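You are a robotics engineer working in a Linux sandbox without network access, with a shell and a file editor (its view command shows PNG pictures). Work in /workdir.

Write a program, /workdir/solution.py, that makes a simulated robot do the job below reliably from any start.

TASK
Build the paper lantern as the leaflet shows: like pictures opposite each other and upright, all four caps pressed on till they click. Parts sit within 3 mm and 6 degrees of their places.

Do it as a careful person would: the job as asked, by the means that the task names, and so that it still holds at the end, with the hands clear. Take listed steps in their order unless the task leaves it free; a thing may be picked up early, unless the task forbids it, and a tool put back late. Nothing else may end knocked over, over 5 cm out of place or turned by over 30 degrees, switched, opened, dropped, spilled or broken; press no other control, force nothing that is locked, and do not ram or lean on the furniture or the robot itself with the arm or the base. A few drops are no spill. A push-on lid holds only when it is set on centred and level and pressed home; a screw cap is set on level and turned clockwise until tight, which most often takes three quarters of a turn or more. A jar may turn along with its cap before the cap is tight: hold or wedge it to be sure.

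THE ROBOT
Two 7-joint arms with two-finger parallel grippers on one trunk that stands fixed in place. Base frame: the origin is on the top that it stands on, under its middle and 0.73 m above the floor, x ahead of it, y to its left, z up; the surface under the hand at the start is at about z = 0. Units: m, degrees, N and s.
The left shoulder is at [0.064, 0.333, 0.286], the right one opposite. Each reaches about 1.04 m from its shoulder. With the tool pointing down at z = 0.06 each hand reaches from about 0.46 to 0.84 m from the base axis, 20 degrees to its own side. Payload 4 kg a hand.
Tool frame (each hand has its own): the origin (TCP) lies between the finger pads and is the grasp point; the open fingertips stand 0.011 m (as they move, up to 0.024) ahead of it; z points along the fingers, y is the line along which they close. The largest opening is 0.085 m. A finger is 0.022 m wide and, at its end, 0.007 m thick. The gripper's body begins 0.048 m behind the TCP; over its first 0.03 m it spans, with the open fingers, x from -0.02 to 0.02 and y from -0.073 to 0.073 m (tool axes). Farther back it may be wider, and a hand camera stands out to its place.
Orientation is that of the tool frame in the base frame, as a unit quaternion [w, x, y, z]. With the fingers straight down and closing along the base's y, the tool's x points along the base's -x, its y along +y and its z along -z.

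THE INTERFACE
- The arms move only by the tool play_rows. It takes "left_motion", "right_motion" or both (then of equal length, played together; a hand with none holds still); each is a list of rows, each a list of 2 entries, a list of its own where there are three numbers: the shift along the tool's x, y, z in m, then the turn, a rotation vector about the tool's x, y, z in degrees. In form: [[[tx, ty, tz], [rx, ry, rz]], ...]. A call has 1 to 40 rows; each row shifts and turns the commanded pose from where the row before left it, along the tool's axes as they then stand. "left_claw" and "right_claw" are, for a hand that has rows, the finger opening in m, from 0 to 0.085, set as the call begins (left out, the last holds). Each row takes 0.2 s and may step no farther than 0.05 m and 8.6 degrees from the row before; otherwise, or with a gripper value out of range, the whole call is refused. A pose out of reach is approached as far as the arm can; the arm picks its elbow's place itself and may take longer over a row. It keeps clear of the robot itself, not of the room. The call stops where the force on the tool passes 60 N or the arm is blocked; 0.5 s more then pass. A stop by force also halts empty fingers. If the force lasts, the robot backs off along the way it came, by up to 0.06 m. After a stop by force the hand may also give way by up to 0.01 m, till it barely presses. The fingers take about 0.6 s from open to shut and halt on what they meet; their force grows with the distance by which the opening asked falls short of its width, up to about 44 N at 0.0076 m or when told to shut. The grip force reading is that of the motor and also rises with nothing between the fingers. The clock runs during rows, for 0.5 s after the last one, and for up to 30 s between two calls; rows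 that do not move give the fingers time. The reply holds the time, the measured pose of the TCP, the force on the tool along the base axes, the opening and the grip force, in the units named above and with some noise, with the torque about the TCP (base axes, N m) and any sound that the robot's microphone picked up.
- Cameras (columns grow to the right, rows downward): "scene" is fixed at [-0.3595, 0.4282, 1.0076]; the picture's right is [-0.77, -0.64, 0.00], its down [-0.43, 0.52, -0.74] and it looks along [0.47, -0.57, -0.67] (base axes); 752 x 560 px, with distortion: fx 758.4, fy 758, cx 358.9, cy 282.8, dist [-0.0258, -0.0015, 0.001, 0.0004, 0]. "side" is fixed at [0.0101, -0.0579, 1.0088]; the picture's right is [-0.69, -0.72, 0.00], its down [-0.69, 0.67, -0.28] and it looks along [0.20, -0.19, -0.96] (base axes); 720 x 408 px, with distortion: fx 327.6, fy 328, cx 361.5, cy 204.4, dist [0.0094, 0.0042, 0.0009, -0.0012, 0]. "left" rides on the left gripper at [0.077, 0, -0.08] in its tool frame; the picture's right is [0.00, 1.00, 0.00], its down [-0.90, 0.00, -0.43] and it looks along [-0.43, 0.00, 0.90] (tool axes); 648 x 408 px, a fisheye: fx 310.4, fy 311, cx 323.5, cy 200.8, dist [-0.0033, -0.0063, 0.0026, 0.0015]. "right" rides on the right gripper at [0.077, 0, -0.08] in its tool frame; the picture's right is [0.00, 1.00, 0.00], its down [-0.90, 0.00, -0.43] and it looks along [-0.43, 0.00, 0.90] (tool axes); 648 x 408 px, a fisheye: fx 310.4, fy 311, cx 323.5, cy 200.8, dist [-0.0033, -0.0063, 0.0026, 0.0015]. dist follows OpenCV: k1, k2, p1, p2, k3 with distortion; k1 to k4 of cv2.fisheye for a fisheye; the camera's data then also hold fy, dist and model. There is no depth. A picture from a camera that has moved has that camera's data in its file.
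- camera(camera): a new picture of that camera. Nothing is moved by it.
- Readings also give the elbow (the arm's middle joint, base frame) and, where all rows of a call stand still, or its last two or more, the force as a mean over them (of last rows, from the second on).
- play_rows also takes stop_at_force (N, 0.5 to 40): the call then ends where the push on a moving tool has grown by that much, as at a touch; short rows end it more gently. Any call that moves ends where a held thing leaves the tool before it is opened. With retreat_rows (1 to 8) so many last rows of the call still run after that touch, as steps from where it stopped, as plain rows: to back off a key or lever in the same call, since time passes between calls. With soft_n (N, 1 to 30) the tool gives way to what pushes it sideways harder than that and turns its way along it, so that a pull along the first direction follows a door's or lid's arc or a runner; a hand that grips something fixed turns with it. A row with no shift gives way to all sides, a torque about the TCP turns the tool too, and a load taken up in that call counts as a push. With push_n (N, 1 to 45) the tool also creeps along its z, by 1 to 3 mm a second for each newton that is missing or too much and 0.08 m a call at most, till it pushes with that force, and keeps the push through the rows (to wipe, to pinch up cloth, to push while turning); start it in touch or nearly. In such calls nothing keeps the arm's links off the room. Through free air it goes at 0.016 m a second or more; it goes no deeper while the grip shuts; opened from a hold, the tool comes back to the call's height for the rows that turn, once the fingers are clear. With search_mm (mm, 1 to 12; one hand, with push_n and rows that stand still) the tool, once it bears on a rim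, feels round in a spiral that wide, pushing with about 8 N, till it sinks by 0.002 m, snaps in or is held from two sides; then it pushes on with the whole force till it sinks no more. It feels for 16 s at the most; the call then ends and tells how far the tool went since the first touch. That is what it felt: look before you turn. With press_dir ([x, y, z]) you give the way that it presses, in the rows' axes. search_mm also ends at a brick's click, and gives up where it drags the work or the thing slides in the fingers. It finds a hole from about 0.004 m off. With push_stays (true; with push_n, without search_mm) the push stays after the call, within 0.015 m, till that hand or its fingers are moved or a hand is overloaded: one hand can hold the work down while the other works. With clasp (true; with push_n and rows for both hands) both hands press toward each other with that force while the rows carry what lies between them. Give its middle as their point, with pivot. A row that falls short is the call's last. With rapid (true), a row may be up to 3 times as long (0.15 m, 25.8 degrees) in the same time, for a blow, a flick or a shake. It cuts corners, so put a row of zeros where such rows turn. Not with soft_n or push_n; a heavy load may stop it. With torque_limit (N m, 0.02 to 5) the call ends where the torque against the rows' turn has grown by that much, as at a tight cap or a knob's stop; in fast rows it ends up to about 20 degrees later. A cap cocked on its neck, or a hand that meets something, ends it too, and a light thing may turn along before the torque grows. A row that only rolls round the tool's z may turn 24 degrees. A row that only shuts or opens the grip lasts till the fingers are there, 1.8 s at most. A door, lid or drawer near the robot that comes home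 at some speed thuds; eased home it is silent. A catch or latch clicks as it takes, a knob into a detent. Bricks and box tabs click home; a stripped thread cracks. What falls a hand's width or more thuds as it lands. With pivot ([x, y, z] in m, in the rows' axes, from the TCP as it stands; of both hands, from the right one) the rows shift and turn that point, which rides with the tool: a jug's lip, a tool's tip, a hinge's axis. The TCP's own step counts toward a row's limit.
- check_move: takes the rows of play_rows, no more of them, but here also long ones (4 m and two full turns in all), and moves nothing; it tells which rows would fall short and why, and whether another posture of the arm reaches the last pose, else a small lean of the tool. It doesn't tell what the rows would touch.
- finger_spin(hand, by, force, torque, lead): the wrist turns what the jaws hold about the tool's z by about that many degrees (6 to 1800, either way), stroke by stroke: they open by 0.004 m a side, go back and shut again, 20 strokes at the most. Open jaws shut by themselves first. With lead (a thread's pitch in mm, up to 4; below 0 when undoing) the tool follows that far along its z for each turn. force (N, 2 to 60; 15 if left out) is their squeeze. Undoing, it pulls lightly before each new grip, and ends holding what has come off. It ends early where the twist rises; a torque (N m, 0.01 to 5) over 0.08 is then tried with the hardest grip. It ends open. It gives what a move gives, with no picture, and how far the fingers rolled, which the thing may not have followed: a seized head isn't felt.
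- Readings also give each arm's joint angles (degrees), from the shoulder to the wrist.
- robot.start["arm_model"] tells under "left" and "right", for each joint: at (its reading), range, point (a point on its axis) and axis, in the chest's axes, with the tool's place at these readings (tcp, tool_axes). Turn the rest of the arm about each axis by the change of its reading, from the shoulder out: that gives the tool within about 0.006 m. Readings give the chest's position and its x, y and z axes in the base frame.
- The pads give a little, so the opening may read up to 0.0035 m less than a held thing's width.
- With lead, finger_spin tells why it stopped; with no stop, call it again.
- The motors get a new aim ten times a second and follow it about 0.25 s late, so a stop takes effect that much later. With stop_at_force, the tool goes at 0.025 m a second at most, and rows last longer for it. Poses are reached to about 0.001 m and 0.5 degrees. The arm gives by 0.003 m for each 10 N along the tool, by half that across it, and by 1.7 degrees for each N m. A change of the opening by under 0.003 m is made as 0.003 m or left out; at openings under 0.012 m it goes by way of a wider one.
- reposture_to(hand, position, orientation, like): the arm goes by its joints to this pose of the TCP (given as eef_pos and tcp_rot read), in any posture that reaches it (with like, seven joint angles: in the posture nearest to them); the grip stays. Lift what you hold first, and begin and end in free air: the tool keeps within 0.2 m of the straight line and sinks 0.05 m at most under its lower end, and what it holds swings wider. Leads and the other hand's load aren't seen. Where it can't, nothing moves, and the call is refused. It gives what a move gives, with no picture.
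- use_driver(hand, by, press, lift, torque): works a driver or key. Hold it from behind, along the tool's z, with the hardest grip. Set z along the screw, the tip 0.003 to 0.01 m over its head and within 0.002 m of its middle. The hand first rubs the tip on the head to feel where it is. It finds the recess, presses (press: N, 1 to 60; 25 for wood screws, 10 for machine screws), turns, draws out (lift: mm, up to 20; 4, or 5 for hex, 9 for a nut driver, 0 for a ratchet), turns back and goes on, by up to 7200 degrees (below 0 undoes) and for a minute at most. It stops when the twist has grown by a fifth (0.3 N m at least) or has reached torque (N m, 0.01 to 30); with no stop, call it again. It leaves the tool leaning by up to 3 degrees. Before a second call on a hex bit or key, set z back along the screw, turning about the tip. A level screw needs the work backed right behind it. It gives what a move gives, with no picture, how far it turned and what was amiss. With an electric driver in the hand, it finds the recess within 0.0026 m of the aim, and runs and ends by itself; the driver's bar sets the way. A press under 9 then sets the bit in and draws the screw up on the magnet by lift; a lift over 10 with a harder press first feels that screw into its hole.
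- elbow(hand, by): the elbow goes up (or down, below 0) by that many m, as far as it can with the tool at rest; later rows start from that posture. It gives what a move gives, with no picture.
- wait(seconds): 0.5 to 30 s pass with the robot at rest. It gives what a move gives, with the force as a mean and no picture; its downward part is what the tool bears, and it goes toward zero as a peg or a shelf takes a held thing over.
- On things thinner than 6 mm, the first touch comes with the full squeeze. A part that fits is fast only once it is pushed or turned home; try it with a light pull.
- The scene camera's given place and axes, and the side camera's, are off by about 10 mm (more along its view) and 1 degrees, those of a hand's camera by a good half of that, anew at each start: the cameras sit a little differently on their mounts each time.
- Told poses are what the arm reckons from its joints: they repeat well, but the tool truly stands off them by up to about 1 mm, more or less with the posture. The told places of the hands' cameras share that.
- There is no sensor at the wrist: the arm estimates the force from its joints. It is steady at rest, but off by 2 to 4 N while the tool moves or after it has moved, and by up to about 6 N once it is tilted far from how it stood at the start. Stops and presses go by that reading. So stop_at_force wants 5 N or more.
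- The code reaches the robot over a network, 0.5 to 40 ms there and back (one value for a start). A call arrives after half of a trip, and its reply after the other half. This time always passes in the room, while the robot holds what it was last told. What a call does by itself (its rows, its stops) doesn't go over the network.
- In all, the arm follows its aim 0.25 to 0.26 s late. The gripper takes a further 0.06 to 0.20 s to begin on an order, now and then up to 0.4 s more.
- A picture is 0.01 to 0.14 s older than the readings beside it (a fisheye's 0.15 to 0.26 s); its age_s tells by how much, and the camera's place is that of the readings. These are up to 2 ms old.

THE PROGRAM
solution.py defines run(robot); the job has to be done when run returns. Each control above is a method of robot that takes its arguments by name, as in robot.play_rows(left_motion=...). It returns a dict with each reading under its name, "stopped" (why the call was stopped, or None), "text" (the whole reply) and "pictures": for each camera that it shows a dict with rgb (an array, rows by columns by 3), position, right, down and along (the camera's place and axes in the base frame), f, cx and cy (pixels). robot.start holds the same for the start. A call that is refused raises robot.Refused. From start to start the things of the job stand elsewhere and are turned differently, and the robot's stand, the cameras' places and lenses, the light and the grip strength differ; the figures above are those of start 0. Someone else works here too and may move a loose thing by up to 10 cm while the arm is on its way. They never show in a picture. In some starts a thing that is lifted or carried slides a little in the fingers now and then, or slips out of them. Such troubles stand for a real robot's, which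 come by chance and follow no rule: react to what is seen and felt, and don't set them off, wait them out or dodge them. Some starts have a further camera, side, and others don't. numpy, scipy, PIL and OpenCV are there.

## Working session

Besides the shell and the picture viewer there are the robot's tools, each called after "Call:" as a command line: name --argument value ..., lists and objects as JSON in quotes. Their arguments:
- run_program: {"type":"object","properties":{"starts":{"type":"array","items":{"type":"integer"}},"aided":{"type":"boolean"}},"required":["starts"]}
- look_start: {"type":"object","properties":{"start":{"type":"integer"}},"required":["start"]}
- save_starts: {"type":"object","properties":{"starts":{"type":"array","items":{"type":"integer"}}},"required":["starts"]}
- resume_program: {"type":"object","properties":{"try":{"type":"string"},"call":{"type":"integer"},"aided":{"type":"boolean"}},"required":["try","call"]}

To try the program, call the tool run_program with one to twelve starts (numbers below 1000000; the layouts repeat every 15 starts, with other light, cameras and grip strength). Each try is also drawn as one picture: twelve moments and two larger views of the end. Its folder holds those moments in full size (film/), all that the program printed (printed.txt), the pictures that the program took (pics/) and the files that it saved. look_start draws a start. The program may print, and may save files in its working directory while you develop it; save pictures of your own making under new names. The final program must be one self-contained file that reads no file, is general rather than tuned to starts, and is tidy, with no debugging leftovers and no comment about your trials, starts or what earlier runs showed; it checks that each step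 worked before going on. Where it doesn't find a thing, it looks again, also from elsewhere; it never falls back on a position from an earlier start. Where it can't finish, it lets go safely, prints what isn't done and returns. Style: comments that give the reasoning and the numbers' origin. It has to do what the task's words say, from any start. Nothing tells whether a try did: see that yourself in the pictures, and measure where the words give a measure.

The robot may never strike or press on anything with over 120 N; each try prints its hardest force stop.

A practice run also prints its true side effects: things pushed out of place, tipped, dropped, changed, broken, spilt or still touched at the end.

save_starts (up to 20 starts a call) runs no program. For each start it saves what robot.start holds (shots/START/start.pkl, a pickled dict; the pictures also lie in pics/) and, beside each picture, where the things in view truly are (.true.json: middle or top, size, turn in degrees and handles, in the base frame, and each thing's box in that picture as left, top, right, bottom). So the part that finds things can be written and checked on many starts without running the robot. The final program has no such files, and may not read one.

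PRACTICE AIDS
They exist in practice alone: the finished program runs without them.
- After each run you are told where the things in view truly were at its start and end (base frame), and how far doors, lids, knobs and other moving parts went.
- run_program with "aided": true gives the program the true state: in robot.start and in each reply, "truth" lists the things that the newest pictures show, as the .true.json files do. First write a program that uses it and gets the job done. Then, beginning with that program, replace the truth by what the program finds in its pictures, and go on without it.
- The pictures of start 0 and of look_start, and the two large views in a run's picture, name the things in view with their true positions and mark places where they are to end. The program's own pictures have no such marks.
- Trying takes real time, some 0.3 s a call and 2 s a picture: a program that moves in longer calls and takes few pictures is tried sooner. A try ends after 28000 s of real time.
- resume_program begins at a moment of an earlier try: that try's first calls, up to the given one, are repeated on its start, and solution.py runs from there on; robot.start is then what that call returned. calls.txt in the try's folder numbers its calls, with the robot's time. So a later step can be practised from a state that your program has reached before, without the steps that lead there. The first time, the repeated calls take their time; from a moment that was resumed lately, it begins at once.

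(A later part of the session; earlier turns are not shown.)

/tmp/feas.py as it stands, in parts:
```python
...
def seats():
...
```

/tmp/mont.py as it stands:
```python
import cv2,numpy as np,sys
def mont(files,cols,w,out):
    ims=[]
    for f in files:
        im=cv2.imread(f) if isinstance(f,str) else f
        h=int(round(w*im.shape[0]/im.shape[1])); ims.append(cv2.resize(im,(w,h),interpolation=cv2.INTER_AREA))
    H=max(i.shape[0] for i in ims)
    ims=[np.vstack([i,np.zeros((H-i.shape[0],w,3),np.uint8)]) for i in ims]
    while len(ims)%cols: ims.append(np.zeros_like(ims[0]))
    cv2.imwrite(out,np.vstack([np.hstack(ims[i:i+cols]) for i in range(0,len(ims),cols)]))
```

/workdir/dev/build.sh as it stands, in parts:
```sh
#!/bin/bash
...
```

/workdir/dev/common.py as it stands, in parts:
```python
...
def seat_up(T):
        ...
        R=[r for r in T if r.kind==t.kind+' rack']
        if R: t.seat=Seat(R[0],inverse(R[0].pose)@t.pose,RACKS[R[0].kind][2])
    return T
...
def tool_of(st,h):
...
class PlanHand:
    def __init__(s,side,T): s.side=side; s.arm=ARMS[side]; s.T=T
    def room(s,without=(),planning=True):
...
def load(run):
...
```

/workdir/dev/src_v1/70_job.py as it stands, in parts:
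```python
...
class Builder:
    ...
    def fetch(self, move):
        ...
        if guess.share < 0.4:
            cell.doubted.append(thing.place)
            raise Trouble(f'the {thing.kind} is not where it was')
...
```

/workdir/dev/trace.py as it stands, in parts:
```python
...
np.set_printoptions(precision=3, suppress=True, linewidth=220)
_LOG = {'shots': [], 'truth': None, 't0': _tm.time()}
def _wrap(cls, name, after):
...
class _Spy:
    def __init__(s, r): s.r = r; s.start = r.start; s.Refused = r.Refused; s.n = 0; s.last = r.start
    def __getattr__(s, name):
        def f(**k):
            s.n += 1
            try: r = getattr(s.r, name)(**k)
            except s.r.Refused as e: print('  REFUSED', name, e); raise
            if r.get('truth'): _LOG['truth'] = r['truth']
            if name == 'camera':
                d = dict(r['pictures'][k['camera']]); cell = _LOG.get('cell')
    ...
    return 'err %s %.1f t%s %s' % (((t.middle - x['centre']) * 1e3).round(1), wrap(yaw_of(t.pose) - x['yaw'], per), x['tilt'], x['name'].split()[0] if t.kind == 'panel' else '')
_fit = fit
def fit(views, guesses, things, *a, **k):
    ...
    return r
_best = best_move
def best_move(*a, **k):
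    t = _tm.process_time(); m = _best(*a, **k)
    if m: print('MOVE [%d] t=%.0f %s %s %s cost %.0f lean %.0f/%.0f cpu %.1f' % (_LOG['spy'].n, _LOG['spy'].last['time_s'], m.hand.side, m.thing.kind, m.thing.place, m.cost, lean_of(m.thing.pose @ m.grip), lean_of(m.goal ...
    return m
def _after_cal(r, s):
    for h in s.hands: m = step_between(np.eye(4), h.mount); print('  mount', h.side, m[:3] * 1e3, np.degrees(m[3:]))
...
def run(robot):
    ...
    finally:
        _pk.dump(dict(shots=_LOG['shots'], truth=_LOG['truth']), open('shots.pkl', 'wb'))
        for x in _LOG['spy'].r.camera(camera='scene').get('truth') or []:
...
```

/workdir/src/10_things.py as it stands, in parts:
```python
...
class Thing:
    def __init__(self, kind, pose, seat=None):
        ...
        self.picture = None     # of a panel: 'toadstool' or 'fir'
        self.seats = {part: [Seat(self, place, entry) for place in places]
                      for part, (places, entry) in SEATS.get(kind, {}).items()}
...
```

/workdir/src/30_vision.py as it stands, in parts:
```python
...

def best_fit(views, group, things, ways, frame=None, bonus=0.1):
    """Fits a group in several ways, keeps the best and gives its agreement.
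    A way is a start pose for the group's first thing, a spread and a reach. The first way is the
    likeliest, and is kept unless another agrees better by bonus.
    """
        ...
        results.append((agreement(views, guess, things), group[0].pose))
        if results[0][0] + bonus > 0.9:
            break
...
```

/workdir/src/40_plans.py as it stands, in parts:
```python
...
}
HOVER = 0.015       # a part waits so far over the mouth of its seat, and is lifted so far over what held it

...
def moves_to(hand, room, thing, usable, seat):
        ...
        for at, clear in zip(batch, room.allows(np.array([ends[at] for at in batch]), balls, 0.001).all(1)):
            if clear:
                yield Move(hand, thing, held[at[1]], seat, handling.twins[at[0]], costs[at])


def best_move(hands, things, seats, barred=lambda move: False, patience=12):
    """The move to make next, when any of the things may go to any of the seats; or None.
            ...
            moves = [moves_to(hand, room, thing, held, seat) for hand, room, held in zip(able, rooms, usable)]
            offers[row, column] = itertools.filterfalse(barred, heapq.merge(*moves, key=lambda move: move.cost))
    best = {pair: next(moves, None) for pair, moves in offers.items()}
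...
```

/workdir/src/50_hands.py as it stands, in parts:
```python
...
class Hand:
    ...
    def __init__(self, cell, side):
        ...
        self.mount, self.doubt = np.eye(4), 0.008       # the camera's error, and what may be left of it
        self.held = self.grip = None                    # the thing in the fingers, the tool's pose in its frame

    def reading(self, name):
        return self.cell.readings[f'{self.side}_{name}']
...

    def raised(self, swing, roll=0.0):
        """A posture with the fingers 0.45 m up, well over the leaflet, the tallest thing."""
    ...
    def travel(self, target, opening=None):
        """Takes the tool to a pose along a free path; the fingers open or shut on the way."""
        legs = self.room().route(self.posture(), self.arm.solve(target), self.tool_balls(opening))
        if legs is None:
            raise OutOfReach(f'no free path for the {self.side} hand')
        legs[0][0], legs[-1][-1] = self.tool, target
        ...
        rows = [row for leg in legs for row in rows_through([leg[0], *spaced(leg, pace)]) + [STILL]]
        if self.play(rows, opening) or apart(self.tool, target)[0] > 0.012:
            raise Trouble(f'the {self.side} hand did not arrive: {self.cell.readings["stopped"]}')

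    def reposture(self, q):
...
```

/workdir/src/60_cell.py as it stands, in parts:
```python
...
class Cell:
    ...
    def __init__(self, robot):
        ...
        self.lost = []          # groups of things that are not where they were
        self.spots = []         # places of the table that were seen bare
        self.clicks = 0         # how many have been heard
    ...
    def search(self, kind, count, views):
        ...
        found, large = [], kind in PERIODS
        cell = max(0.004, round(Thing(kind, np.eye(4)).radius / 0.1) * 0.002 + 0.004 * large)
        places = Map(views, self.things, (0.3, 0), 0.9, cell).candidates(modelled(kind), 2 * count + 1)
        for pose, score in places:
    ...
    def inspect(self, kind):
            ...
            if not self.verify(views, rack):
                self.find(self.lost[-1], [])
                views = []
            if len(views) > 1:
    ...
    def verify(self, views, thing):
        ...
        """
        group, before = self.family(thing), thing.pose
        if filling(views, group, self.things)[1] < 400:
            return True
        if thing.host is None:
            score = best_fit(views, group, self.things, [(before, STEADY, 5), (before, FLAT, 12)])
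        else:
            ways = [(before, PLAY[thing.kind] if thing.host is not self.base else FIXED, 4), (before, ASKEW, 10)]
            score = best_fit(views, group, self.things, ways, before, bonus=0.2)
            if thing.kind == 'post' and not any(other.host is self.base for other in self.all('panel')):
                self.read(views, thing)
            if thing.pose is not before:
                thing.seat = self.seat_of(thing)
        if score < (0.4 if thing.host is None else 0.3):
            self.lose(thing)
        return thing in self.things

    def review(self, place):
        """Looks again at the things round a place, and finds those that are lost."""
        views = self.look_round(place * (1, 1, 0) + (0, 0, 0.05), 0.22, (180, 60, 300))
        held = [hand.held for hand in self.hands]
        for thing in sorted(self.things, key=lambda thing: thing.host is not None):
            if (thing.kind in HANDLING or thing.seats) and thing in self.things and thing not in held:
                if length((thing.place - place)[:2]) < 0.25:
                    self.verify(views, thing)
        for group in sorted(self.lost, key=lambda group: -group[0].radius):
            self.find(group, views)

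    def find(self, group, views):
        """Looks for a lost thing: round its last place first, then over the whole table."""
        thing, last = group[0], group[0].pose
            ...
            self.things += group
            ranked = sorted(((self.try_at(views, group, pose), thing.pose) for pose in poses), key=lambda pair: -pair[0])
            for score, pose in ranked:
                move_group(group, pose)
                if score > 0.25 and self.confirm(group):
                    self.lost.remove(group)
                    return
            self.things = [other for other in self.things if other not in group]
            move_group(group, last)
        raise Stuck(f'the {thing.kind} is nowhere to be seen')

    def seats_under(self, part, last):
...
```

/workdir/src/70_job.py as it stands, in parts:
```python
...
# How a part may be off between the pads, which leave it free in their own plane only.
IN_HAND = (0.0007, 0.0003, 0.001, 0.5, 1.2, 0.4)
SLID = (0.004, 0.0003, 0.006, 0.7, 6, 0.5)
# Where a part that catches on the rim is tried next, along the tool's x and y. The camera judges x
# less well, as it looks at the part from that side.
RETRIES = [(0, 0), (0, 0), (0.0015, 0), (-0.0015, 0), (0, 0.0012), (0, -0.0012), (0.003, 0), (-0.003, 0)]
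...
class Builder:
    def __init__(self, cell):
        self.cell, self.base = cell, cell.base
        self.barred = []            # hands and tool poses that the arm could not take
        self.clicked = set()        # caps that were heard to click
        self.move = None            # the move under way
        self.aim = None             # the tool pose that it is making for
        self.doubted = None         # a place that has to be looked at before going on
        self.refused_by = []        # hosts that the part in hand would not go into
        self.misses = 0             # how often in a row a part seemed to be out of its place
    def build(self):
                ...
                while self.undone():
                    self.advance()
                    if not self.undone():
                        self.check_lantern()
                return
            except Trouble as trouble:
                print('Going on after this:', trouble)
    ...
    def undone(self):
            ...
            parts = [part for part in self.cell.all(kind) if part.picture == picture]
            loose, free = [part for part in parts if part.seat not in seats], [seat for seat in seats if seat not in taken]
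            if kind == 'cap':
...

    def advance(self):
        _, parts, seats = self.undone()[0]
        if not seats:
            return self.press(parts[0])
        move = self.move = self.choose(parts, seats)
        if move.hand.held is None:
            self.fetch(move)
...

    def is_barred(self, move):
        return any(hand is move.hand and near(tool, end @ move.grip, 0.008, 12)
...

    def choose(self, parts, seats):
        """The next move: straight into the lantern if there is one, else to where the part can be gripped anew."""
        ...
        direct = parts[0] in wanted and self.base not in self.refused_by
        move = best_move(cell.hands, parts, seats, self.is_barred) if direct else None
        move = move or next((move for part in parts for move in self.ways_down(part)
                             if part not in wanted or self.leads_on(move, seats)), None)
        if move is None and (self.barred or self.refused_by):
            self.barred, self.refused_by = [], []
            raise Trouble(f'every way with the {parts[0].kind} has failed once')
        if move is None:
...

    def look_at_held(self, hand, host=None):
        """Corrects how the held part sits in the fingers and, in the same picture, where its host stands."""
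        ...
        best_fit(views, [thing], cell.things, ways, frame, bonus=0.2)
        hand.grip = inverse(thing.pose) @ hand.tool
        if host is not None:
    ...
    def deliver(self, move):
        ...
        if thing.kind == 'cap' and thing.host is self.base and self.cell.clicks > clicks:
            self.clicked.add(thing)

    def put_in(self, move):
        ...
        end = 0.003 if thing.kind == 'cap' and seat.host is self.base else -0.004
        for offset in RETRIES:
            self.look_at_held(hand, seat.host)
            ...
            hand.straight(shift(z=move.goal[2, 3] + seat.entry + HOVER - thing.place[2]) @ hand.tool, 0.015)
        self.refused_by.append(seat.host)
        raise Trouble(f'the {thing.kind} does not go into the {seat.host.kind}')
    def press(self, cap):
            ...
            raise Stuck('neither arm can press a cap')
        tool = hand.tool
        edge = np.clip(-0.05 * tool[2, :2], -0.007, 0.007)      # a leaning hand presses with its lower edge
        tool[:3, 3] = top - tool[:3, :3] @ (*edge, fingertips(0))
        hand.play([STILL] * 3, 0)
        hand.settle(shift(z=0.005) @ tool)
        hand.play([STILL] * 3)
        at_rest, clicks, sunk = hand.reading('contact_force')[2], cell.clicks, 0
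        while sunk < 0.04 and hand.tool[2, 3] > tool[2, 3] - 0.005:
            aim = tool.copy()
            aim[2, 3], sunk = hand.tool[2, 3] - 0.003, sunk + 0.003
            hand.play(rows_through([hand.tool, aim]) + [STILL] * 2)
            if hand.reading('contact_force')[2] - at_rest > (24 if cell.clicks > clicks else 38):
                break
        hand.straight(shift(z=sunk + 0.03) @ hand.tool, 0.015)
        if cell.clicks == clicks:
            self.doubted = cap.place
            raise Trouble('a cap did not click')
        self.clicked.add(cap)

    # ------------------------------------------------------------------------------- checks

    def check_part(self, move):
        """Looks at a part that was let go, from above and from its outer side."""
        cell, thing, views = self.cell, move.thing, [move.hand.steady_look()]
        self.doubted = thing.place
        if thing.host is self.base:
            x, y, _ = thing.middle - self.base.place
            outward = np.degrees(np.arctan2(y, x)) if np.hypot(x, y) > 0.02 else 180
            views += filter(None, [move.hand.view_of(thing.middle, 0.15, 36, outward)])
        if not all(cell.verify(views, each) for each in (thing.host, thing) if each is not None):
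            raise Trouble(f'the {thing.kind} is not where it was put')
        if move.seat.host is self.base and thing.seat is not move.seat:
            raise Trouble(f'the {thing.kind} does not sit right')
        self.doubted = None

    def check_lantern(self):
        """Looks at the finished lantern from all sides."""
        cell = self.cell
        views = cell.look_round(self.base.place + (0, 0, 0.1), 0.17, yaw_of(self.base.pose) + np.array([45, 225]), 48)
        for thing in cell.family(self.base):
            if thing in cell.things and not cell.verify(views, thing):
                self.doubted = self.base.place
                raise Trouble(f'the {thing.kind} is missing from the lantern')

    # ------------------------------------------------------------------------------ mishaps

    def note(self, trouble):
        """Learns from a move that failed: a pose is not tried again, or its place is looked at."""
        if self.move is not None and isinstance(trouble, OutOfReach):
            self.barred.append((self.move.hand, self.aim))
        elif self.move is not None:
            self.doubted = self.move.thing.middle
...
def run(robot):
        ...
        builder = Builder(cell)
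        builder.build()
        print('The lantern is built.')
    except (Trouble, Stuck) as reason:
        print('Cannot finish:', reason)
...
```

```bash
cd /workdir && cat > dev/ed.py <<'EOF'
def sub(path, old, new, count=1):
    path='/workdir/src/'+path if not path.startswith(('/','dev')) else path
    s=open(path).read()
    assert s.count(old)>=1,(path,old[:70])
    open(path,'w').write(s.replace(old,new,count))
def between(path,a,b,new):
    path='/workdir/src/'+path if not path.startswith(('/','dev')) else path
    s=open(path).read(); i=s.index(a); j=s.index(b,i) if b else len(s)
    open(path,'w').write(s[:i]+new+s[j:])
T,A,V,P,H,C,J='10_things.py 20_arms.py 30_vision.py 40_plans.py 50_hands.py 60_cell.py 70_job.py'.split()
EOF
python - <<'EOF'
import sys; sys.path.insert(0,'dev')
from ed import *
sub(T,'''        self.seats = {part''','''        self.built_in = False   # seen to sit right in the lantern
        self.seats = {part''')
sub(H,'''the tool's pose in its frame
''','''the tool's pose in its frame
        self.barred = []                                # tool poses that the arm has failed to take
''')
sub(H,'''    def raised(self''','''    def avoids(self, tool):
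        return any(near(tool, barred, 0.008, 12) for barred in self.barred)

    def raised(self''')
sub(H,'''        legs = self.room().route(self.posture(), self.arm.solve(target), self.tool_balls(opening))
        if legs is None:
''','''        legs = self.room().route(self.posture(), self.arm.solve(target), self.tool_balls(opening))
        if legs is None or self.avoids(target):
''')
sub(H,'''        if self.play(rows, opening) or apart(self.tool, target)[0] > 0.012:
            raise Trouble(f'the {self.side} hand did not arrive: {self.cell.readings["stopped"]}')
''','''        if self.play(rows, opening) or not near(self.tool, target, 0.012, 6):
            self.barred.append(target)
            self.cell.doubted = place_of(self.tool)
            raise Trouble(f'the {self.side} hand did not arrive: {self.cell.readings["stopped"]}')
''')
sub(P,"def best_move(hands, things, seats, barred=lambda move: False, patience=12):","def best_move(hands, things, seats, patience=12):")
sub(P,"itertools.filterfalse(barred, heapq.merge(*moves, key=lambda move: move.cost))","heapq.merge(*moves, key=lambda move: move.cost)")
sub(P,'''            if clear:
''','''            if clear and not hand.avoids(tools[at]) and not hand.avoids(thing.pose @ held[at[1]]):
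''')
sub(C,'''        self.spots = [] ''','''        self.doubted = None     # a place that has to be looked at before going on
        self.spots = [] ''')
sub(C,'''        cell = max(0.004, round(Thing(kind, np.eye(4)).radius / 0.1) * 0.002 + 0.004 * large)
''','''        cell = 0.012 if kind == 'leaflet' else 0.006 if large else 0.004
''')
sub(C,"                self.find(self.lost[-1], [])\n","                self.review(rack.place)\n")
between(C,"        group, before = self.family(thing), thing.pose\n","    def find(self",'''        group, before = self.family(thing), thing.pose
        if filling(views, group, self.things)[1] < 400:
            return True
        if thing.host is None:
            score = best_fit(views, group, self.things, [(before, STEADY, 5), (before, FLAT, 12)])
        else:
            ways = [(before, FIXED if thing.host.kind == 'base' else PLAY[thing.kind], 4), (before, ASKEW, 10)]
            score = best_fit(views, group, self.things, ways, before, bonus=0.2) + 0.1
            if thing.kind == 'post' and not thing.built_in:
                self.read(views, thing)
            thing.seat = self.seat_of(thing)
        if score < 0.4:
            self.lose(thing)
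        return thing in self.things

    def review(self, place):
        """Looks again at the loose things round a place, and finds those that are lost."""
        views = self.look_round(place * (1, 1, 0) + (0, 0, 0.05), 0.22, (180, 60, 300))
        loose = [thing for thing in self.things if (thing.kind in HANDLING or thing.seats) and not thing.built_in
                 and all(thing is not hand.held for hand in self.hands) and length((thing.place - place)[:2]) < 0.25]
        for thing in sorted(loose, key=lambda thing: thing.host is not None):
            if thing in self.things:
                self.verify(views, thing)
        for group in sorted(self.lost, key=lambda group: -group[0].radius):
            if not self.find(group, views):
                print(f'A {group[0].kind} is nowhere to be seen.')
            self.lost.remove(group)

''')
sub(C,'''            ranked = sorted(((self.try_at(views, group, pose), thing.pose) for pose in poses), key=lambda pair: -pair[0])
            for score, pose in ranked:
                move_group(group, pose)
                if score > 0.25 and self.confirm(group):
                    self.lost.remove(group)
                    return
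            self.things = [other for other in self.things if other not in group]
            move_group(group, last)
        raise Stuck(f'the {thing.kind} is nowhere to be seen')
''','''            found = False
            try:
                tried = [(self.try_at(views, group, pose), thing.pose) for pose in poses]
                for score, pose in sorted(tried, key=lambda pair: -pair[0]):
                    move_group(group, pose)
                    if found := score > 0.25 and self.confirm(group):
                        return True
            finally:
                if not found:
                    self.things = [other for other in self.things if other not in group]
                    move_group(group, last)
        return False
''')
sub(C,'''"""Looks for a lost thing: round its last place first, then over the whole table."""''','''"""Looks for a lost thing, round its last place first and then all over; tells whether it was found."""''')

sub(J,'''        self.barred = []            # hands and tool poses that the arm could not take
        self.clicked = set()        # caps that were heard to click
''','''        self.clicked = []           # caps that were heard to click
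        self.silent = []            # caps, once for each press that gave no click
''')
sub(J,"        self.doubted = None         # a place that has to be looked at before going on\n","")
sub(J,'''                    self.advance()
                    if not self.undone():
                        self.check_lantern()
                return
''','''                    self.advance()
                return self.check_lantern()
''')
between(J,"            loose, free = [part for","    def advance(",'''            placed = [part for part in parts if part.seat in seats]
            if kind == 'cap' and (unpressed := [cap for cap in placed if not cap.built_in]):
                steps.append(('press the caps', unpressed, []))
            if len(placed) < len(seats):
                steps.append((' '.join(filter(None, ('put in', str(len(seats) - len(placed)), picture, kind))),
                              [part for part in parts if part not in placed],
                              [seat for seat in seats if seat not in taken]))
        return steps

''')
sub(J,'''        if not seats:
            return self.press(parts[0])
''','''        if not parts:
            raise Stuck('a part is missing')
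        if not seats:
            return self.press(parts[0])
''')
between(J,"    def is_barred(","    def choose(","")
s=open('src/'+J).read().replace(", self.is_barred)",")").replace("self.doubted","cell.doubted"); open('src/'+J,'w').write(s)
sub(J,'''        if move is None and (self.barred or self.refused_by):
            self.barred, self.refused_by = [], []
''','''        if move is None and (self.refused_by or any(hand.barred for hand in cell.hands)):
            for failures in (self.refused_by, *(hand.barred for hand in cell.hands)):
                failures.clear()
''')
sub(J,"            self.clicked.add(thing)\n","            self.clicked.append(thing)\n")
between(J,"        tool = hand.tool\n        edge","    # ------------------------------------------------------------------------------- checks",'''        tool = hand.tool
        edge = np.clip(-0.05 * tool[2, :2], -0.007, 0.007)      # a leaning hand presses with its lower edge
        tool[:3, 3] = top - tool[:3, :3] @ (*edge, fingertips(0))
        hand.play([STILL] * 3, 0)
        hand.settle(shift(z=0.016) @ tool)
        clicks, sunk = cell.clicks, 0
        hand.feel(shift(z=0.005) @ tool, 8)
        hand.play([STILL] * 3)
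        at_rest = hand.reading('contact_force')[2]
        while sunk < 0.04 and hand.tool[2, 3] > tool[2, 3] - 0.006:
            aim = tool.copy()
            aim[2, 3], sunk = hand.tool[2, 3] - 0.003, sunk + 0.003
            hand.play(rows_through([hand.tool, aim]) + [STILL] * 2)
            if cell.clicks > clicks and cap not in self.clicked:
                self.clicked.append(cap)
            if hand.reading('contact_force')[2] - at_rest > (24 if cap in self.clicked else 38):
                break
        bare = hand.tool[2, 3] < tool[2, 3] - 0.006
        hand.straight(shift(z=sunk + 0.03) @ hand.tool, 0.015)
        self.silent += [cap] * (cap not in self.clicked)
        cap.built_in = cap in self.clicked or self.silent.count(cap) > 2
        if not cap.built_in:
            cell.doubted = cap.place
            if bare:
                cell.lose(cap)
            raise Trouble('the fingers met no cap' if bare else 'a cap did not click')

''')
sub(J,'''        if not all(cell.verify(views, each) for each in (thing.host, thing) if each is not None):
''','''        checked = [thing.host] * (thing.host is not None) + [thing] * (thing not in self.clicked)
        if not all(cell.verify(views, each) for each in checked):
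''')
sub(J,'''            raise Trouble(f'the {thing.kind} does not sit right')
        cell.doubted = None
''','''            raise Trouble(f'the {thing.kind} does not sit right')
        cell.doubted = None
''')
between(J,"    def check_lantern(","    # ------------------------------------------------------------------------------ mishaps",'''    def check_lantern(self):
        """Looks at the finished lantern from two corners, and gives what is amiss."""
        cell = self.cell
        views = cell.look_round(self.base.place + (0, 0, 0.1), 0.17, yaw_of(self.base.pose) + np.array([45, 225]), 48)
        amiss = ['a cap was not heard to click' for cap in cell.all('cap') if cap not in self.clicked]
        for part in cell.family(self.base):
            filled, pixels = filling(views, [part], cell.things)
            if pixels > 400 and filled < 0.4 and part.kind != 'candle':     # the candle stands in the shade
                amiss.append(f'a {part.kind} does not show in its place')
            if part.kind == 'panel' and picture_on(views, part, cell.things) not in (None, part.picture):
                amiss.append(f'the picture opposite a {part.picture} is not the same')
        return amiss

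''')
sub(J,'''        _, parts, seats = self.undone()[0]
        if not parts:''','''        _, parts, seats = self.undone()[0]
        if not parts:''')
sub(J,'''        move = self.move = self.choose(parts, seats)
''','''        for part in self.cell.family(self.base)[1:]:
            part.built_in |= part.kind != 'cap' and part.seat in self.base.seats[part.kind]
        move = self.move = self.choose(parts, seats)
''')
sub(J,"            self.barred.append((self.move.hand, self.aim))\n","            self.move.hand.barred.append(self.aim)\n")
sub(J,"            cell.doubted = self.move.thing.middle","            self.cell.doubted = self.move.thing.middle")
sub(J,'''        builder.build()
        print('The lantern is built.')
''','''        amiss = builder.build()
        print('Not done: ' + ', '.join(amiss) if amiss else 'The lantern is built.')
''')

# ---- trace
s=open('dev/trace.py').read()
s=s.replace("                s.last = r\n","""                s.last = r
                h = k.get('hand') or list(k)[0].split('_')[0]
                if h in ('left', 'right'):
                    rows = k.get(h + '_motion') or []; tot = np.sum([x[0] for x in rows], 0) * 1e3 if rows else ''
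                    T = next(x for x in _LOG['cell'].hands if x.side == h); _LOG['cell'].readings = r
                    print(s.n, '%.1f' % r['time_s'], h[0], '<'.join(_sys._getframe(i).f_code.co_name for i in range(3, 8) if _sys._getframe(i).f_code.co_name[0] != '<' and _sys._getframe(i).f_code.co_name != 'play'), len(rows), np.round(tot, 1) if rows else '', k.get(h + '_claw', ''), '->', r[h + '_eef_pos'], 'lean %.1f yaw %.1f' % (lean_of(T.tool), yaw_of(T.tool)),
                          'F', r[h + '_contact_force'], 'op', r[h + '_opening'], r[h + '_grasp_force'], 'q', np.round(r[h + '_joint angles']).astype(int).tolist(), r['stopped'] or '', file=_LOG['log'])
""")
s=s.replace("_LOG = {'shots': [], 'truth': None, 't0': _tm.time()}","_LOG = {'shots': [], 'truth': None, 't0': _tm.time(), 'log': open('log.txt', 'w')}")
i=s.index("_fit = fit"); j=s.index("_best = best_move")
s=s[:i]+'''_best_fit = best_fit
def best_fit(views, group, things, ways, *a, **k):
    old = group[0].middle, group[0].pose
    r = _best_fit(views, group, things, ways, *a, **k)
    who = _sys._getframe(1).f_code.co_name
    if who in ('verify', 'try_at'): who = next(n for n in (_sys._getframe(i).f_code.co_name for i in (2, 3, 4)) if n[0] != '<')
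    print('    [%d] %s %s(%d) %.2f by %s %.1f %s' % (_LOG['spy'].n, who, group[0].kind, len(group), r, ((group[0].middle - old[0]) * 1e3).round(1), apart(old[1], group[0].pose)[1], _vs(group[0])))
    return r
'''+s[j:]
s=s.replace("def _after_cal(r, s):","def _after_cal(r, s, views):")
s=s.replace("        _pk.dump(","        _LOG['log'].close(); _pk.dump(")
s=s.replace("    if m: print('MOVE","    if m and _sys._getframe(1).f_code.co_name != 'leads_on': print('MOVE")
open('dev/trace.py','w').write(s)
s=open('dev/common.py').read()
s=s.replace("RACKS[R[0].kind][2]","SEATS[R[0].kind][t.kind][1]").replace("s.arm=ARMS[side]; s.T=T","s.arm=ARMS[side]; s.T=T; s.held=None; s.avoids=lambda t:False")
open('dev/common.py','w').write(s)
EOF
dev/build.sh && awk 'length>120' solution.py | cut -c1-80
cat > /tmp/eh.py <<'EOF'
import sys; sys.path.insert(0,'/workdir/dev')
from common import *
import collections
R=collections.defaultdict(list); rng=np.random.default_rng(0)
class Hd: pass
class Cl: pass
runs=sorted(glob.glob('/workdir/runs/01[57]_*'))[int(sys.argv[1])::2]
for d in runs:
    run=d.split('/')[-1]
    try: S=load(run)
    except Exception as e: continue
    for n,s in S.items():
        if 'look_at_held' not in s['tag']: continue
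        v,T=shot(s); tool=tool_of(s['state'],s['cam']); th=T[s['held'][s['cam']=='right']]
        L=[x for x in s['truth'] if NAMES.get(x['name'])==th.kind]
        if not L: continue
        c=np.array(min(L,key=lambda x:length(np.array(x['centre'])-th.middle))['centre'])
        if length(c-th.middle)>0.012: continue
        P=shift(0,0,(c-th.middle)[2])@th.pose; pads=tool@shift(z=0.011)
        for name,D in (('0',np.eye(4)),('z5',shift(z=0.005)),('z12',shift(z=0.012)),('r4',pads@turn('y',4*rng.choice([-1,1]))@inverse(pads)),('r15',pads@turn('y',15*rng.choice([-1,1]))@inverse(pads))):
            th.pose=P; m0=th.middle; th.pose=D@P
            b=Builder.__new__(Builder); b.cell=Cl(); b.cell.things=T; h=Hd(); h.held=th; h.tool=tool; h.steady_look=lambda:v
            b.look_at_held(h)
            foot=th.place-place_of(P); R[th.kind,name].append((length(foot[:2])*1e3,abs(foot[2])*1e3))
            if name=='0' and (length(foot[:2])>0.002 or abs(foot[2])>0.003): print(run,n,th.kind,foot*1e3)
pickle.dump(dict(R),open('/tmp/eh%s.pkl'%sys.argv[1],'wb'))
EOF
cat > /tmp/eh_sum.py <<'EOF'
import pickle,numpy as np
a,b=[pickle.load(open('/tmp/eh%d.pkl'%i,'rb')) for i in (0,1)]
for k in sorted(a):
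    A=np.array(a[k]+b.get(k,[])); print(k,len(A),'xy',np.percentile(A[:,0],(50,80,100)).round(1),'z',np.percentile(A[:,1],(50,80,100)).round(1))
EOF
export OPENBLAS_NUM_THREADS=1; (python /tmp/eh.py 0 & python /tmp/eh.py 1; wait); python /tmp/eh_sum.py
```

```text
017_start27 142 candle [-3.238  1.453 -0.183]
017_start27 504 cap [-2.151 -4.569  4.171]
017_start23 192 post [-0.095  2.029  0.52 ]
017_start23 531 cap [-2.941  1.745 -0.584]
017_start23 635 cap [-6.03  -0.335  0.727]
017_start23 681 cap [-2.072 -1.325 -0.1  ]
('candle', '0') 16 xy [0.5 1.  3.5] z [0.3 0.7 1.2]
('candle', 'r15') 16 xy [0.9 1.6 9.1] z [1.4 2.5 4.5]
('candle', 'r4') 16 xy [1.6 2.  6. ] z [0.3 1.8 4.4]
('candle', 'z12') 16 xy [1.1 1.9 3.9] z [0.8 1.8 7.5]
('candle', 'z5') 16 xy [0.8 1.4 3.8] z [2.  4.  4.7]
('cap', '0') 48 xy [0.2 0.3 6. ] z [0.3 0.6 4.2]
('cap', 'r15') 48 xy [ 3.1  4.2 10.1] z [ 1.2  2.7 15.5]
('cap', 'r4') 48 xy [1.1 1.3 6.1] z [0.4 0.6 4.1]
('cap', 'z12') 48 xy [0.5 1.5 4.8] z [ 1.3 10.5 12.1]
('cap', 'z5') 48 xy [0.7 2.2 5.8] z [1.5 4.  7.3]
('crown', '0') 12 xy [0.5 0.6 1.4] z [0.5 0.9 1.1]
('crown', 'r15') 12 xy [0.5 0.7 1.4] z [0.7 0.9 1.4]
('crown', 'r4') 12 xy [0.5 0.6 1.3] z [0.5 0.9 1.2]
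('crown', 'z12') 12 xy [0.5 0.7 1.4] z [0.7 0.9 1.4]
('crown', 'z5') 12 xy [0.5 0.8 1.5] z [1.3 1.7 1.9]
('panel', '0') 53 xy [0.5 0.9 1.6] z [0.1 0.2 0.2]
('panel', 'r15') 53 xy [ 1.6 28.8 29.3] z [1.8 3.8 4.8]
('panel', 'r4') 53 xy [7.4 7.7 8.3] z [0.2 0.4 2.7]
('panel', 'z12') 53 xy [0.7 1.4 3.5] z [12. 12. 12.]
('panel', 'z5') 53 xy [0.6 1.3 1.8] z [4.9 5.  5. ]
('post', '0') 62 xy [0.6 1.  2. ] z [0.2 0.4 1. ]
('post', 'r15') 62 xy [ 0.9  2.7 32.5] z [ 1.   1.7 15.1]
('post', 'r4') 62 xy [6.1 7.1 8.8] z [0.3 0.8 8.7]
('post', 'z12') 62 xy [0.9 2.8 4.4] z [11.8 12.  12. ]
('post', 'z5') 62 xy [1.3 1.9 5.4] z [4.9 5.  5.2]
```

```bash
cd /workdir && cat > /tmp/eh.py <<'EOF'
import sys; sys.path.insert(0,'/workdir/dev')
from common import *
import collections
R=collections.defaultdict(list); rng=np.random.default_rng(0)
runs=sorted(glob.glob('/workdir/runs/01[57]_*'))[int(sys.argv[1])::2]
for d in runs:
    run=d.split('/')[-1]
    try: S=load(run)
    except Exception as e: continue
    for n,s in S.items():
        if 'put_in' not in s['tag']: continue
        v,T=shot(s); tool=tool_of(s['state'],s['cam']); th=T[s['held'][s['cam']=='right']]
        L=[x for x in s['truth'] if NAMES.get(x['name'])==th.kind]
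        if not L or th.kind in('crown',): continue
        c=np.array(min(L,key=lambda x:length(np.array(x['centre'])-th.middle))['centre'])
        if length(c-th.middle)>0.012: continue
        P=shift(0,0,(c-th.middle)[2])@th.pose; pads=tool@shift(z=0.011); frame=pads @ turn('y', np.degrees(np.arctan2(pads[2, 0], pads[2, 2])))
        th.pose=P; g=fit([v],[Guess([th],IN_HAND,frame)],T,6); P=th.pose; R[th.kind,'agree'].append((agreement([v],g,T),g.points))
        for name,D in (('0',np.eye(4)),('r2',pads@turn('y',2*rng.choice([-1,1]))@inverse(pads)),('r5',pads@turn('y',5*rng.choice([-1,1]))@inverse(pads))):
          for lab,spread,reach in(('a',(0.001,0.0003,0.0005,0.5,4,0.4),12),('b',(0.002,0.0003,0.0005,0.5,8,0.4),18)):
            th.pose=D@P; th.pose=shift(z=P[2,3]-th.pose[2,3]+rng.normal()*0.0007)@th.pose
            sc=best_fit([v],[th],T,[(th.pose,spread,reach)],frame)
            foot=th.place-place_of(P); R[th.kind,name+lab].append((length(foot[:2])*1e3,sc))
pickle.dump(dict(R),open('/tmp/eh%s.pkl'%sys.argv[1],'wb'))
EOF
sed -i 's/(50,80,100)).round(1)/(0,50,80,100)).round(2)/g' /tmp/eh_sum.py
export OPENBLAS_NUM_THREADS=1; (python /tmp/eh.py 0 & python /tmp/eh.py 1; wait); python /tmp/eh_sum.py
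```

```text
(no output)
```

```bash
cd /workdir && python - <<'EOF'
import sys; sys.path.insert(0,'dev')
from common import *
import collections
print(collections.Counter(s['tag'] for s in load('017_start24').values()))
EOF
sed -i "s/if 'put_in' not in s\['tag'\]: continue/if 'look_at_held' not in s['tag'] or 'fetch' in s['tag']: continue/" /tmp/eh.py
export OPENBLAS_NUM_THREADS=1; (python /tmp/eh.py 0 & python /tmp/eh.py 1; wait); python /tmp/eh_sum.py
```

```text
Counter({'steady_look/look_at_held': 28, 'steady_look/view_of': 18, 'steady_look/fetch': 14, 'steady_look/let_go': 14, 'steady_look/sweep': 8})
('candle', '0a') 16 xy [0.13 0.42 0.67 2.97] z [0.53 0.73 0.81 0.84]
('candle', '0b') 16 xy [0.18 0.45 0.81 3.29] z [0.44 0.74 0.81 0.88]
('candle', 'agree') 16 xy [0.33 0.71 0.79 0.85] z [57. 73. 76. 79.]
('candle', 'r2a') 16 xy [0.23 0.41 0.95 2.57] z [0.45 0.73 0.81 0.83]
('candle', 'r2b') 16 xy [0.09 0.43 0.71 3.3 ] z [0.43 0.75 0.82 0.84]
('candle', 'r5a') 16 xy [0.13 0.45 0.68 3.56] z [0.49 0.73 0.81 0.84]
('candle', 'r5b') 16 xy [0.01 0.43 0.69 2.81] z [0.42 0.75 0.81 0.85]
('cap', '0a') 48 xy [0.   0.28 0.57 1.15] z [0.23 0.88 0.93 0.96]
('cap', '0b') 48 xy [0.03 0.45 0.82 1.68] z [0.49 0.9  0.93 0.96]
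('cap', 'agree') 48 xy [0.3  0.9  0.93 0.96] z [ 3. 18. 26. 30.]
('cap', 'r2a') 48 xy [0.06 0.48 0.71 1.16] z [0.24 0.89 0.93 0.96]
('cap', 'r2b') 48 xy [0.01 0.63 1.32 2.3 ] z [0.49 0.88 0.94 0.96]
('cap', 'r5a') 48 xy [0.06 0.8  1.37 2.44] z [0.45 0.88 0.93 0.95]
('cap', 'r5b') 48 xy [0.04 0.57 1.31 4.56] z [0.45 0.89 0.93 0.95]
('panel', '0a') 53 xy [0.03 0.44 0.99 2.49] z [0.83 0.97 0.98 0.99]
('panel', '0b') 53 xy [0.04 0.39 1.43 4.61] z [0.92 0.97 0.98 0.99]
('panel', 'agree') 53 xy [0.82 0.97 0.98 0.99] z [36.  55.  76.2 85. ]
('panel', 'r2a') 53 xy [0.02 0.51 1.56 4.92] z [0.86 0.97 0.98 0.99]
('panel', 'r2b') 53 xy [0.03 0.46 1.34 6.02] z [0.88 0.97 0.98 0.99]
('panel', 'r5a') 53 xy [ 0.15  3.62  5.3  18.31] z [0.57 0.96 0.98 0.99]
('panel', 'r5b') 53 xy [ 0.02  0.77  2.53 18.38] z [0.57 0.97 0.98 0.99]
('post', '0a') 62 xy [0.01 0.21 0.41 1.07] z [0.55 0.84 0.9  0.97]
('post', '0b') 62 xy [0.01 0.22 0.41 3.59] z [0.55 0.86 0.91 0.96]
('post', 'agree') 62 xy [0.48 0.84 0.91 0.95] z [ 23.   90.5 101.  203. ]
('post', 'r2a') 62 xy [0.01 0.2  0.67 4.24] z [0.61 0.86 0.91 0.95]
('post', 'r2b') 62 xy [0.03 0.24 0.46 5.21] z [0.6  0.85 0.9  0.95]
('post', 'r5a') 62 xy [ 0.08  0.45  1.02 11.47] z [0.6  0.82 0.9  0.96]
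('post', 'r5b') 62 xy [ 0.02  0.3   0.7  15.15] z [0.58 0.85 0.91 0.95]
```

```bash
cd /workdir && python - <<'EOF'
import sys; sys.path.insert(0,'dev')
from ed import *
sub(V,"def best_fit(views, group, things, ways, frame=None, bonus=0.1):","def best_fit(views, group, things, ways, frame=None, bonus=0.1, enough=0.8):")
sub(V,"likeliest, and is kept unless another agrees better by bonus.","likeliest: it is kept if it agrees well enough, or unless another agrees better by bonus.")
sub(V,"        if results[0][0] + bonus > 0.9:","        if results[0][0] > enough:")
sub(P,"HOVER = 0.015 ","HOVER = 0.018 ")
between(J,"IN_HAND = (","# Where a part",'''IN_HAND = (0.0007, 0.0003, 0.001, 0.5, 1.2, 0.4)
TURNED = (0.001, 0.0003, 0.0005, 0.5, 4, 0.4)       # its height is known by touch
SLID = (0.004, 0.0003, 0.006, 0.7, 6, 0.5)
''')
between(J,"    def look_at_held(","        hand.grip = inverse",'''    def look_at_held(self, hand, host=None, touched=False):
        """Corrects how the held part sits in the fingers and, in the same picture, where its host stands.

        The camera sees the plane of the pads edge-on, so a slide and a turn look much alike. They
        are told apart only once the part has touched down, and given a free rein only then, or
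        when the picture does not fit at all.
        """
        cell, thing, views = self.cell, hand.held, [hand.steady_look()]
        pads = hand.tool @ shift(z=0.011)
        frame = pads @ turn('y', np.degrees(np.arctan2(pads[2, 0], pads[2, 2])))
        turns = pads @ turn('y', (-5, 5, -12, 12, -25, 25, -45, 45)) @ inverse(pads)
        if touched:
            ways = [(slide @ thing.pose, TURNED, 12) for slide in (np.eye(4), *turns[:4])]
        else:
            ways = [(thing.pose, IN_HAND, 6)]
            ways += [(slide @ thing.pose, SLID, 12) for slide in (*turns[2:], shift(z=-0.005), shift(z=-0.014))]
        best_fit(views, [thing], cell.things, ways[:1] if thing.kind == 'cap' else ways, frame,
                 *((0.05, 0.9) if touched else (0.25, 0.5)))
''')
between(J,"        for offset in RETRIES:","        self.refused_by.append",'''        for attempt, offset in enumerate(RETRIES):
            self.look_at_held(hand, seat.host, attempt > 0)
            aside = shift(*hand.tool[:2, :2] @ offset)
            hand.settle(aside @ shift(z=seat.entry + 0.011) @ move.goal @ hand.grip)
            hand.feel(aside @ shift(z=end) @ move.goal @ hand.grip, HANDLING[thing.kind].push)
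            height = thing.place[2] - move.goal[2, 3]
            if seat.host is None or height < min(0.7 * seat.entry, 0.02):
                return
            if 0 < height - seat.entry < 0.015:         # the rim came early: the part hangs lower than was thought
                thing.pose, height = shift(z=seat.entry - height) @ thing.pose, seat.entry
                hand.grip = inverse(thing.pose) @ hand.tool
            hand.straight(shift(z=max(0.005, seat.entry + HOVER - height)) @ hand.tool, 0.015)
''')
EOF
dev/build.sh dev/trace.py
```

```text
(no output)
```

Call:
run_program --starts '[16,19,22,23,25]' --aided true

```text
start 16: the program ran to its end; ended at 972 s after 739 calls; force stops 0; side effects: none; picture: runs/019_start16/film.png
truly, at the start (base frame, m): lantern base middle [0.276, -0.162, 0.013], turned -162.0 degrees; battery candle middle [0.104, -0.151, 0.036], turned -104.0 degrees; grooved post middle [0.331, -0.324, 0.095], turned -106.0 degrees; grooved post middle [0.317, -0.372, 0.095], turned -16.0 degrees; grooved post middle [0.303, -0.42, 0.095], turned -106.0 degrees; grooved post middle [0.289, -0.468, 0.095], turned 164.0 degrees; toadstool panel middle [0.206, 0.139, 0.071], turned -90.0 degrees; fir panel middle [0.251, 0.139, 0.071], turned -90.0 degrees; toadstool panel middle [0.341, 0.139, 0.071], turned -90.0 degrees; fir panel middle [0.296, 0.139, 0.071], turned -90.0 degrees; crown frame middle [0.094, -0.49, 0.006], turned 14.0 degrees; post cap middle [0.126, -0.009, 0.011], turned -177.0 degrees; post cap middle [0.099, 0.167, 0.011], turned 59.0 degrees; post cap middle [0.09, 0.031, 0.011], turned -101.0 degrees; post cap middle [0.049, -0.189, 0.011], turned -118.0 degrees; paper lantern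 leaflet middle [0.515, -0.074, 0.133], turned -86.0 degrees
truly, at the end (base frame, m): lantern base middle [0.276, -0.162, 0.013], turned -162.0 degrees; battery candle middle [0.276, -0.163, 0.052], turned -86.0 degrees; grooved post middle [0.314, -0.089, 0.097], turned -161.0 degrees; grooved post middle [0.239, -0.235, 0.097], turned 17.0 degrees; grooved post middle [0.203, -0.125, 0.097], turned -70.0 degrees; grooved post middle [0.349, -0.2, 0.097], turned 108.0 degrees; toadstool panel middle [0.259, -0.106, 0.091], turned -162.0 degrees; fir panel middle [0.332, -0.145, 0.091], turned -73.0 degrees; toadstool panel middle [0.294, -0.217, 0.091], turned -163.0 degrees; fir panel middle [0.221, -0.18, 0.091], turned -72.0 degrees; crown frame middle [0.277, -0.163, 0.163], turned 107.0 degrees; post cap middle [0.349, -0.2, 0.18], turned -157.0 degrees; post cap middle [0.099, 0.167, 0.011], turned 59.0 degrees; post cap middle [0.203, -0.125, 0.18], turned -144.0 degrees; post cap middle [0.239, -0.235, 0.18], turned -101.0 degrees

start 19: the program ran to its end; ended at 240 s after 150 calls; force stops 0; side effects: none; picture: runs/019_start19/film.png
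truly, at the start (base frame, m): lantern base middle [0.105, -0.169, 0.013], turned -96.0 degrees; battery candle middle [-0.049, -0.154, 0.036], turned 4.0 degrees; grooved post middle [0.178, -0.407, 0.095], turned -61.0 degrees; grooved post middle [0.202, -0.451, 0.095], turned 29.0 degrees; grooved post middle [0.226, -0.495, 0.095], turned -61.0 degrees; grooved post middle [0.25, -0.538, 0.095], turned -151.0 degrees; toadstool panel middle [0.098, 0.025, 0.071], turned -92.0 degrees; fir panel middle [0.143, 0.023, 0.071], turned -92.0 degrees; toadstool panel middle [0.233, 0.02, 0.071], turned -92.0 degrees; fir panel middle [0.188, 0.022, 0.071], turned -92.0 degrees; crown frame middle [0.032, -0.529, 0.006], turned 106.0 degrees; post cap middle [-0.027, -0.314, 0.011], turned -84.0 degrees; post cap middle [0.26, -0.26, 0.011], turned 152.0 degrees; post cap middle [0.247, -0.12, 0.011], turned 151.0 degrees; post cap middle [-0.108, -0.333, 0.011], turned -5.0 degrees; paper lantern leaflet middle [0.407, -0.204, 0.133], turned -90.0 degrees
truly, at the end (base frame, m): lantern base middle [0.105, -0.169, 0.013], turned -96.0 degrees; battery candle middle [-0.049, -0.154, 0.036], turned 4.0 degrees; grooved post middle [0.178, -0.407, 0.095], turned -61.0 degrees; grooved post middle [0.202, -0.451, 0.095], turned 29.0 degrees; grooved post middle [0.226, -0.495, 0.095], turned -61.0 degrees; grooved post middle [0.25, -0.538, 0.095], turned -151.0 degrees; toadstool panel middle [0.098, 0.025, 0.071], turned -92.0 degrees; fir panel middle [0.143, 0.023, 0.071], turned -92.0 degrees; toadstool panel middle [0.233, 0.02, 0.071], turned -92.0 degrees; fir panel middle [0.188, 0.022, 0.071], turned -92.0 degrees; crown frame middle [0.032, -0.529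, 0.006], turned 106.0 degrees; post cap middle [-0.027, -0.314, 0.011], turned -84.0 degrees; post cap middle [0.26, -0.26, 0.011], turned 152.0 degrees; post cap middle [0.247, -0.12, 0.011], turned 151.0 degrees; post cap middle [-0.108, -0.333, 0.011], turned -5.0 degrees

start 22: the program ran to its end; ended at 291 s after 178 calls; force stops 0; side effects: none; picture: runs/019_start22/film.png
truly, at the start (base frame, m): lantern base middle [0.194, 0.023, 0.013], turned -86.0 degrees; battery candle middle [0.1, 0.238, 0.036], turned 103.0 degrees; grooved post middle [0.273, -0.106, 0.095], turned -104.0 degrees; grooved post middle [0.262, -0.154, 0.095], turned -14.0 degrees; grooved post middle [0.25, -0.203, 0.095], turned -104.0 degrees; grooved post middle [0.238, -0.251, 0.095], turned 166.0 degrees; toadstool panel middle [0.211, 0.319, 0.071], turned -98.0 degrees; fir panel middle [0.256, 0.313, 0.071], turned -98.0 degrees; toadstool panel middle [0.345, 0.3, 0.071], turned -98.0 degrees; fir panel middle [0.3, 0.306, 0.071], turned -98.0 degrees; crown frame middle [0.062, -0.174, 0.006], turned -9.0 degrees; post cap middle [0.313, -0.04, 0.011], turned -19.0 degrees; post cap middle [0.302, 0.195, 0.011], turned -24.0 degrees; post cap middle [0.251, 0.175, 0.011], turned -55.0 degrees; post cap middle [0.356, -0.234, 0.011], turned 75.0 degrees; paper lantern leaflet middle [0.501, -0.015, 0.133], turned -89.0 degrees
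truly, at the end (base frame, m): lantern base middle [0.194, 0.023, 0.013], turned -86.0 degrees; battery candle middle [0.1, 0.238, 0.036], turned 103.0 degrees; grooved post middle [0.273, -0.106, 0.095], turned -104.0 degrees; grooved post middle [0.262, -0.154, 0.095], turned -14.0 degrees; grooved post middle [0.25, -0.203, 0.095], turned -104.0 degrees; grooved post middle [0.238, -0.251, 0.095], turned 166.0 degrees; toadstool panel middle [0.211, 0.319, 0.071], turned -98.0 degrees; fir panel middle [0.256, 0.313, 0.071], turned -98.0 degrees; toadstool panel middle [0.345, 0.3, 0.071], turned -98.0 degrees; fir panel middle [0.3, 0.306, 0.071], turned -98.0 degrees; crown frame middle [0.062, -0.174, 0.006], turned -9.0 degrees; post cap middle [0.313, -0.04, 0.011], turned -19.0 degrees; post cap middle [0.302, 0.195, 0.011], turned -24.0 degrees; post cap middle [0.251, 0.175, 0.011], turned -55.0 degrees; post cap middle [0.356, -0.234, 0.011], turned 75.0 degrees

start 23: the program ran to its end; ended at 1016 s after 791 calls; force stops 0; side effects: none; picture: runs/019_start23/film.png
truly, at the start (base frame, m): lantern base middle [0.155, -0.179, 0.013], turned 5.0 degrees; battery candle middle [0.012, -0.128, 0.036], turned 60.0 degrees; grooved post middle [0.322, -0.449, 0.095], turned -93.0 degrees; grooved post middle [0.319, -0.499, 0.095], turned -3.0 degrees; grooved post middle [0.316, -0.548, 0.095], turned -93.0 degrees; grooved post middle [0.313, -0.598, 0.095], turned 177.0 degrees; toadstool panel middle [0.177, 0.03, 0.071], turned -105.0 degrees; fir panel middle [0.22, 0.018, 0.071], turned -105.0 degrees; toadstool panel middle [0.307, -0.005, 0.071], turned -105.0 degrees; fir panel middle [0.264, 0.006, 0.071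], turned -105.0 degrees; crown frame middle [0.166, -0.621, 0.006], turned -92.0 degrees; post cap middle [0.097, 0.043, 0.011], turned 124.0 degrees; post cap middle [0.156, -0.393, 0.011], turned 160.0 degrees; post cap middle [0.221, -0.34, 0.011], turned -11.0 degrees; post cap middle [-0.015, -0.251, 0.011], turned 71.0 degrees; post rack middle [0.318, -0.524, 0.012], turned -93.0 degrees
truly, at the end (base frame, m): lantern base middle [0.155, -0.179, 0.013], turned 5.0 degrees; battery candle middle [0.155, -0.179, 0.052], turned 63.0 degrees; grooved post middle [0.092, -0.126, 0.097], turned -85.0 degrees; grooved post middle [0.218, -0.232, 0.097], turned 95.0 degrees; grooved post middle [0.207, -0.116, 0.097], turned -175.0 degrees; grooved post middle [0.102, -0.242, 0.097], turned 5.0 degrees; toadstool panel middle [0.15, -0.121, 0.091], turned -175.0 degrees; fir panel middle [0.097, -0.184, 0.091], turned -85.0 degrees; toadstool panel middle [0.16, -0.237, 0.091], turned -175.0 degrees; fir panel middle [0.212, -0.174, 0.091], turned -85.0 degrees; crown frame middle [0.155, -0.18, 0.163], turned 95.0 degrees; post cap middle [0.207, -0.116, 0.18], turned 99.0 degrees; post cap middle [0.092, -0.126, 0.18], turned 165.0 degrees; post cap middle [0.218, -0.232, 0.18], turned -5.0 degrees; post cap middle [0.102, -0.242, 0.18], turned 17.0 degrees

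start 25: the program ran to its end; ended at 1227 s after 805 calls; force stops 0; side effects: none; picture: runs/019_start25/film.png
truly, at the start (base frame, m): lantern base middle [0.221, -0.105, 0.013], turned -5.0 degrees; battery candle middle [0.09, -0.098, 0.036], turned 118.0 degrees; grooved post middle [0.354, -0.318, 0.095], turned -97.0 degrees; grooved post middle [0.348, -0.368, 0.095], turned -7.0 degrees; grooved post middle [0.343, -0.418, 0.095], turned -97.0 degrees; grooved post middle [0.337, -0.467, 0.095], turned 173.0 degrees; toadstool panel middle [0.156, 0.078, 0.071], turned -72.0 degrees; fir panel middle [0.199, 0.093, 0.071], turned -72.0 degrees; toadstool panel middle [0.284, 0.121, 0.071], turned -72.0 degrees; fir panel middle [0.242, 0.107, 0.071], turned -72.0 degrees; crown frame middle [0.189, -0.524, 0.006], turned 26.0 degrees; post cap middle [0.069, -0.155, 0.011], turned 77.0 degrees; post cap middle [-0.004, -0.251, 0.011], turned -174.0 degrees; post cap middle [-0.017, -0.349, 0.011], turned 29.0 degrees; post cap middle [0.258, -0.308, 0.011], turned 138.0 degrees; paper lantern leaflet middle [0.516, -0.106, 0.133], turned -96.0 degrees
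truly, at the end (base frame, m): lantern base middle [0.221, -0.105, 0.013], turned -5.0 degrees; battery candle middle [0.221, -0.104, 0.052], turned 144.0 degrees; grooved post middle [0.167, -0.042, 0.097], turned -95.0 degrees; grooved post middle [0.274, -0.168, 0.097], turned 85.0 degrees; grooved post middle [0.157, -0.158, 0.097], turned -5.0 degrees; grooved post middle [0.283, -0.052, 0.097], turned 178.0 degrees; toadstool panel middle [0.279, -0.109, 0.091], turned -95.0 degrees; fir panel middle [0.224, -0.047, 0.091], turned -5.0 degrees; toadstool panel middle [0.162, -0.099, 0.091], turned -95.0 degrees; fir panel middle [0.215, -0.163, 0.091], turned -5.0 degrees; crown frame middle [0.22, -0.105, 0.163], turned 85.0 degrees; post cap middle [0.283, -0.052, 0.182], turned 102.0 degrees; post cap middle [0.157, -0.158, 0.18], turned 121.0 degrees; post cap middle [0.274, -0.168, 0.18], turned -156.0 degrees; post cap middle [0.258, -0.308, 0.011], turned 138.0 degrees
```

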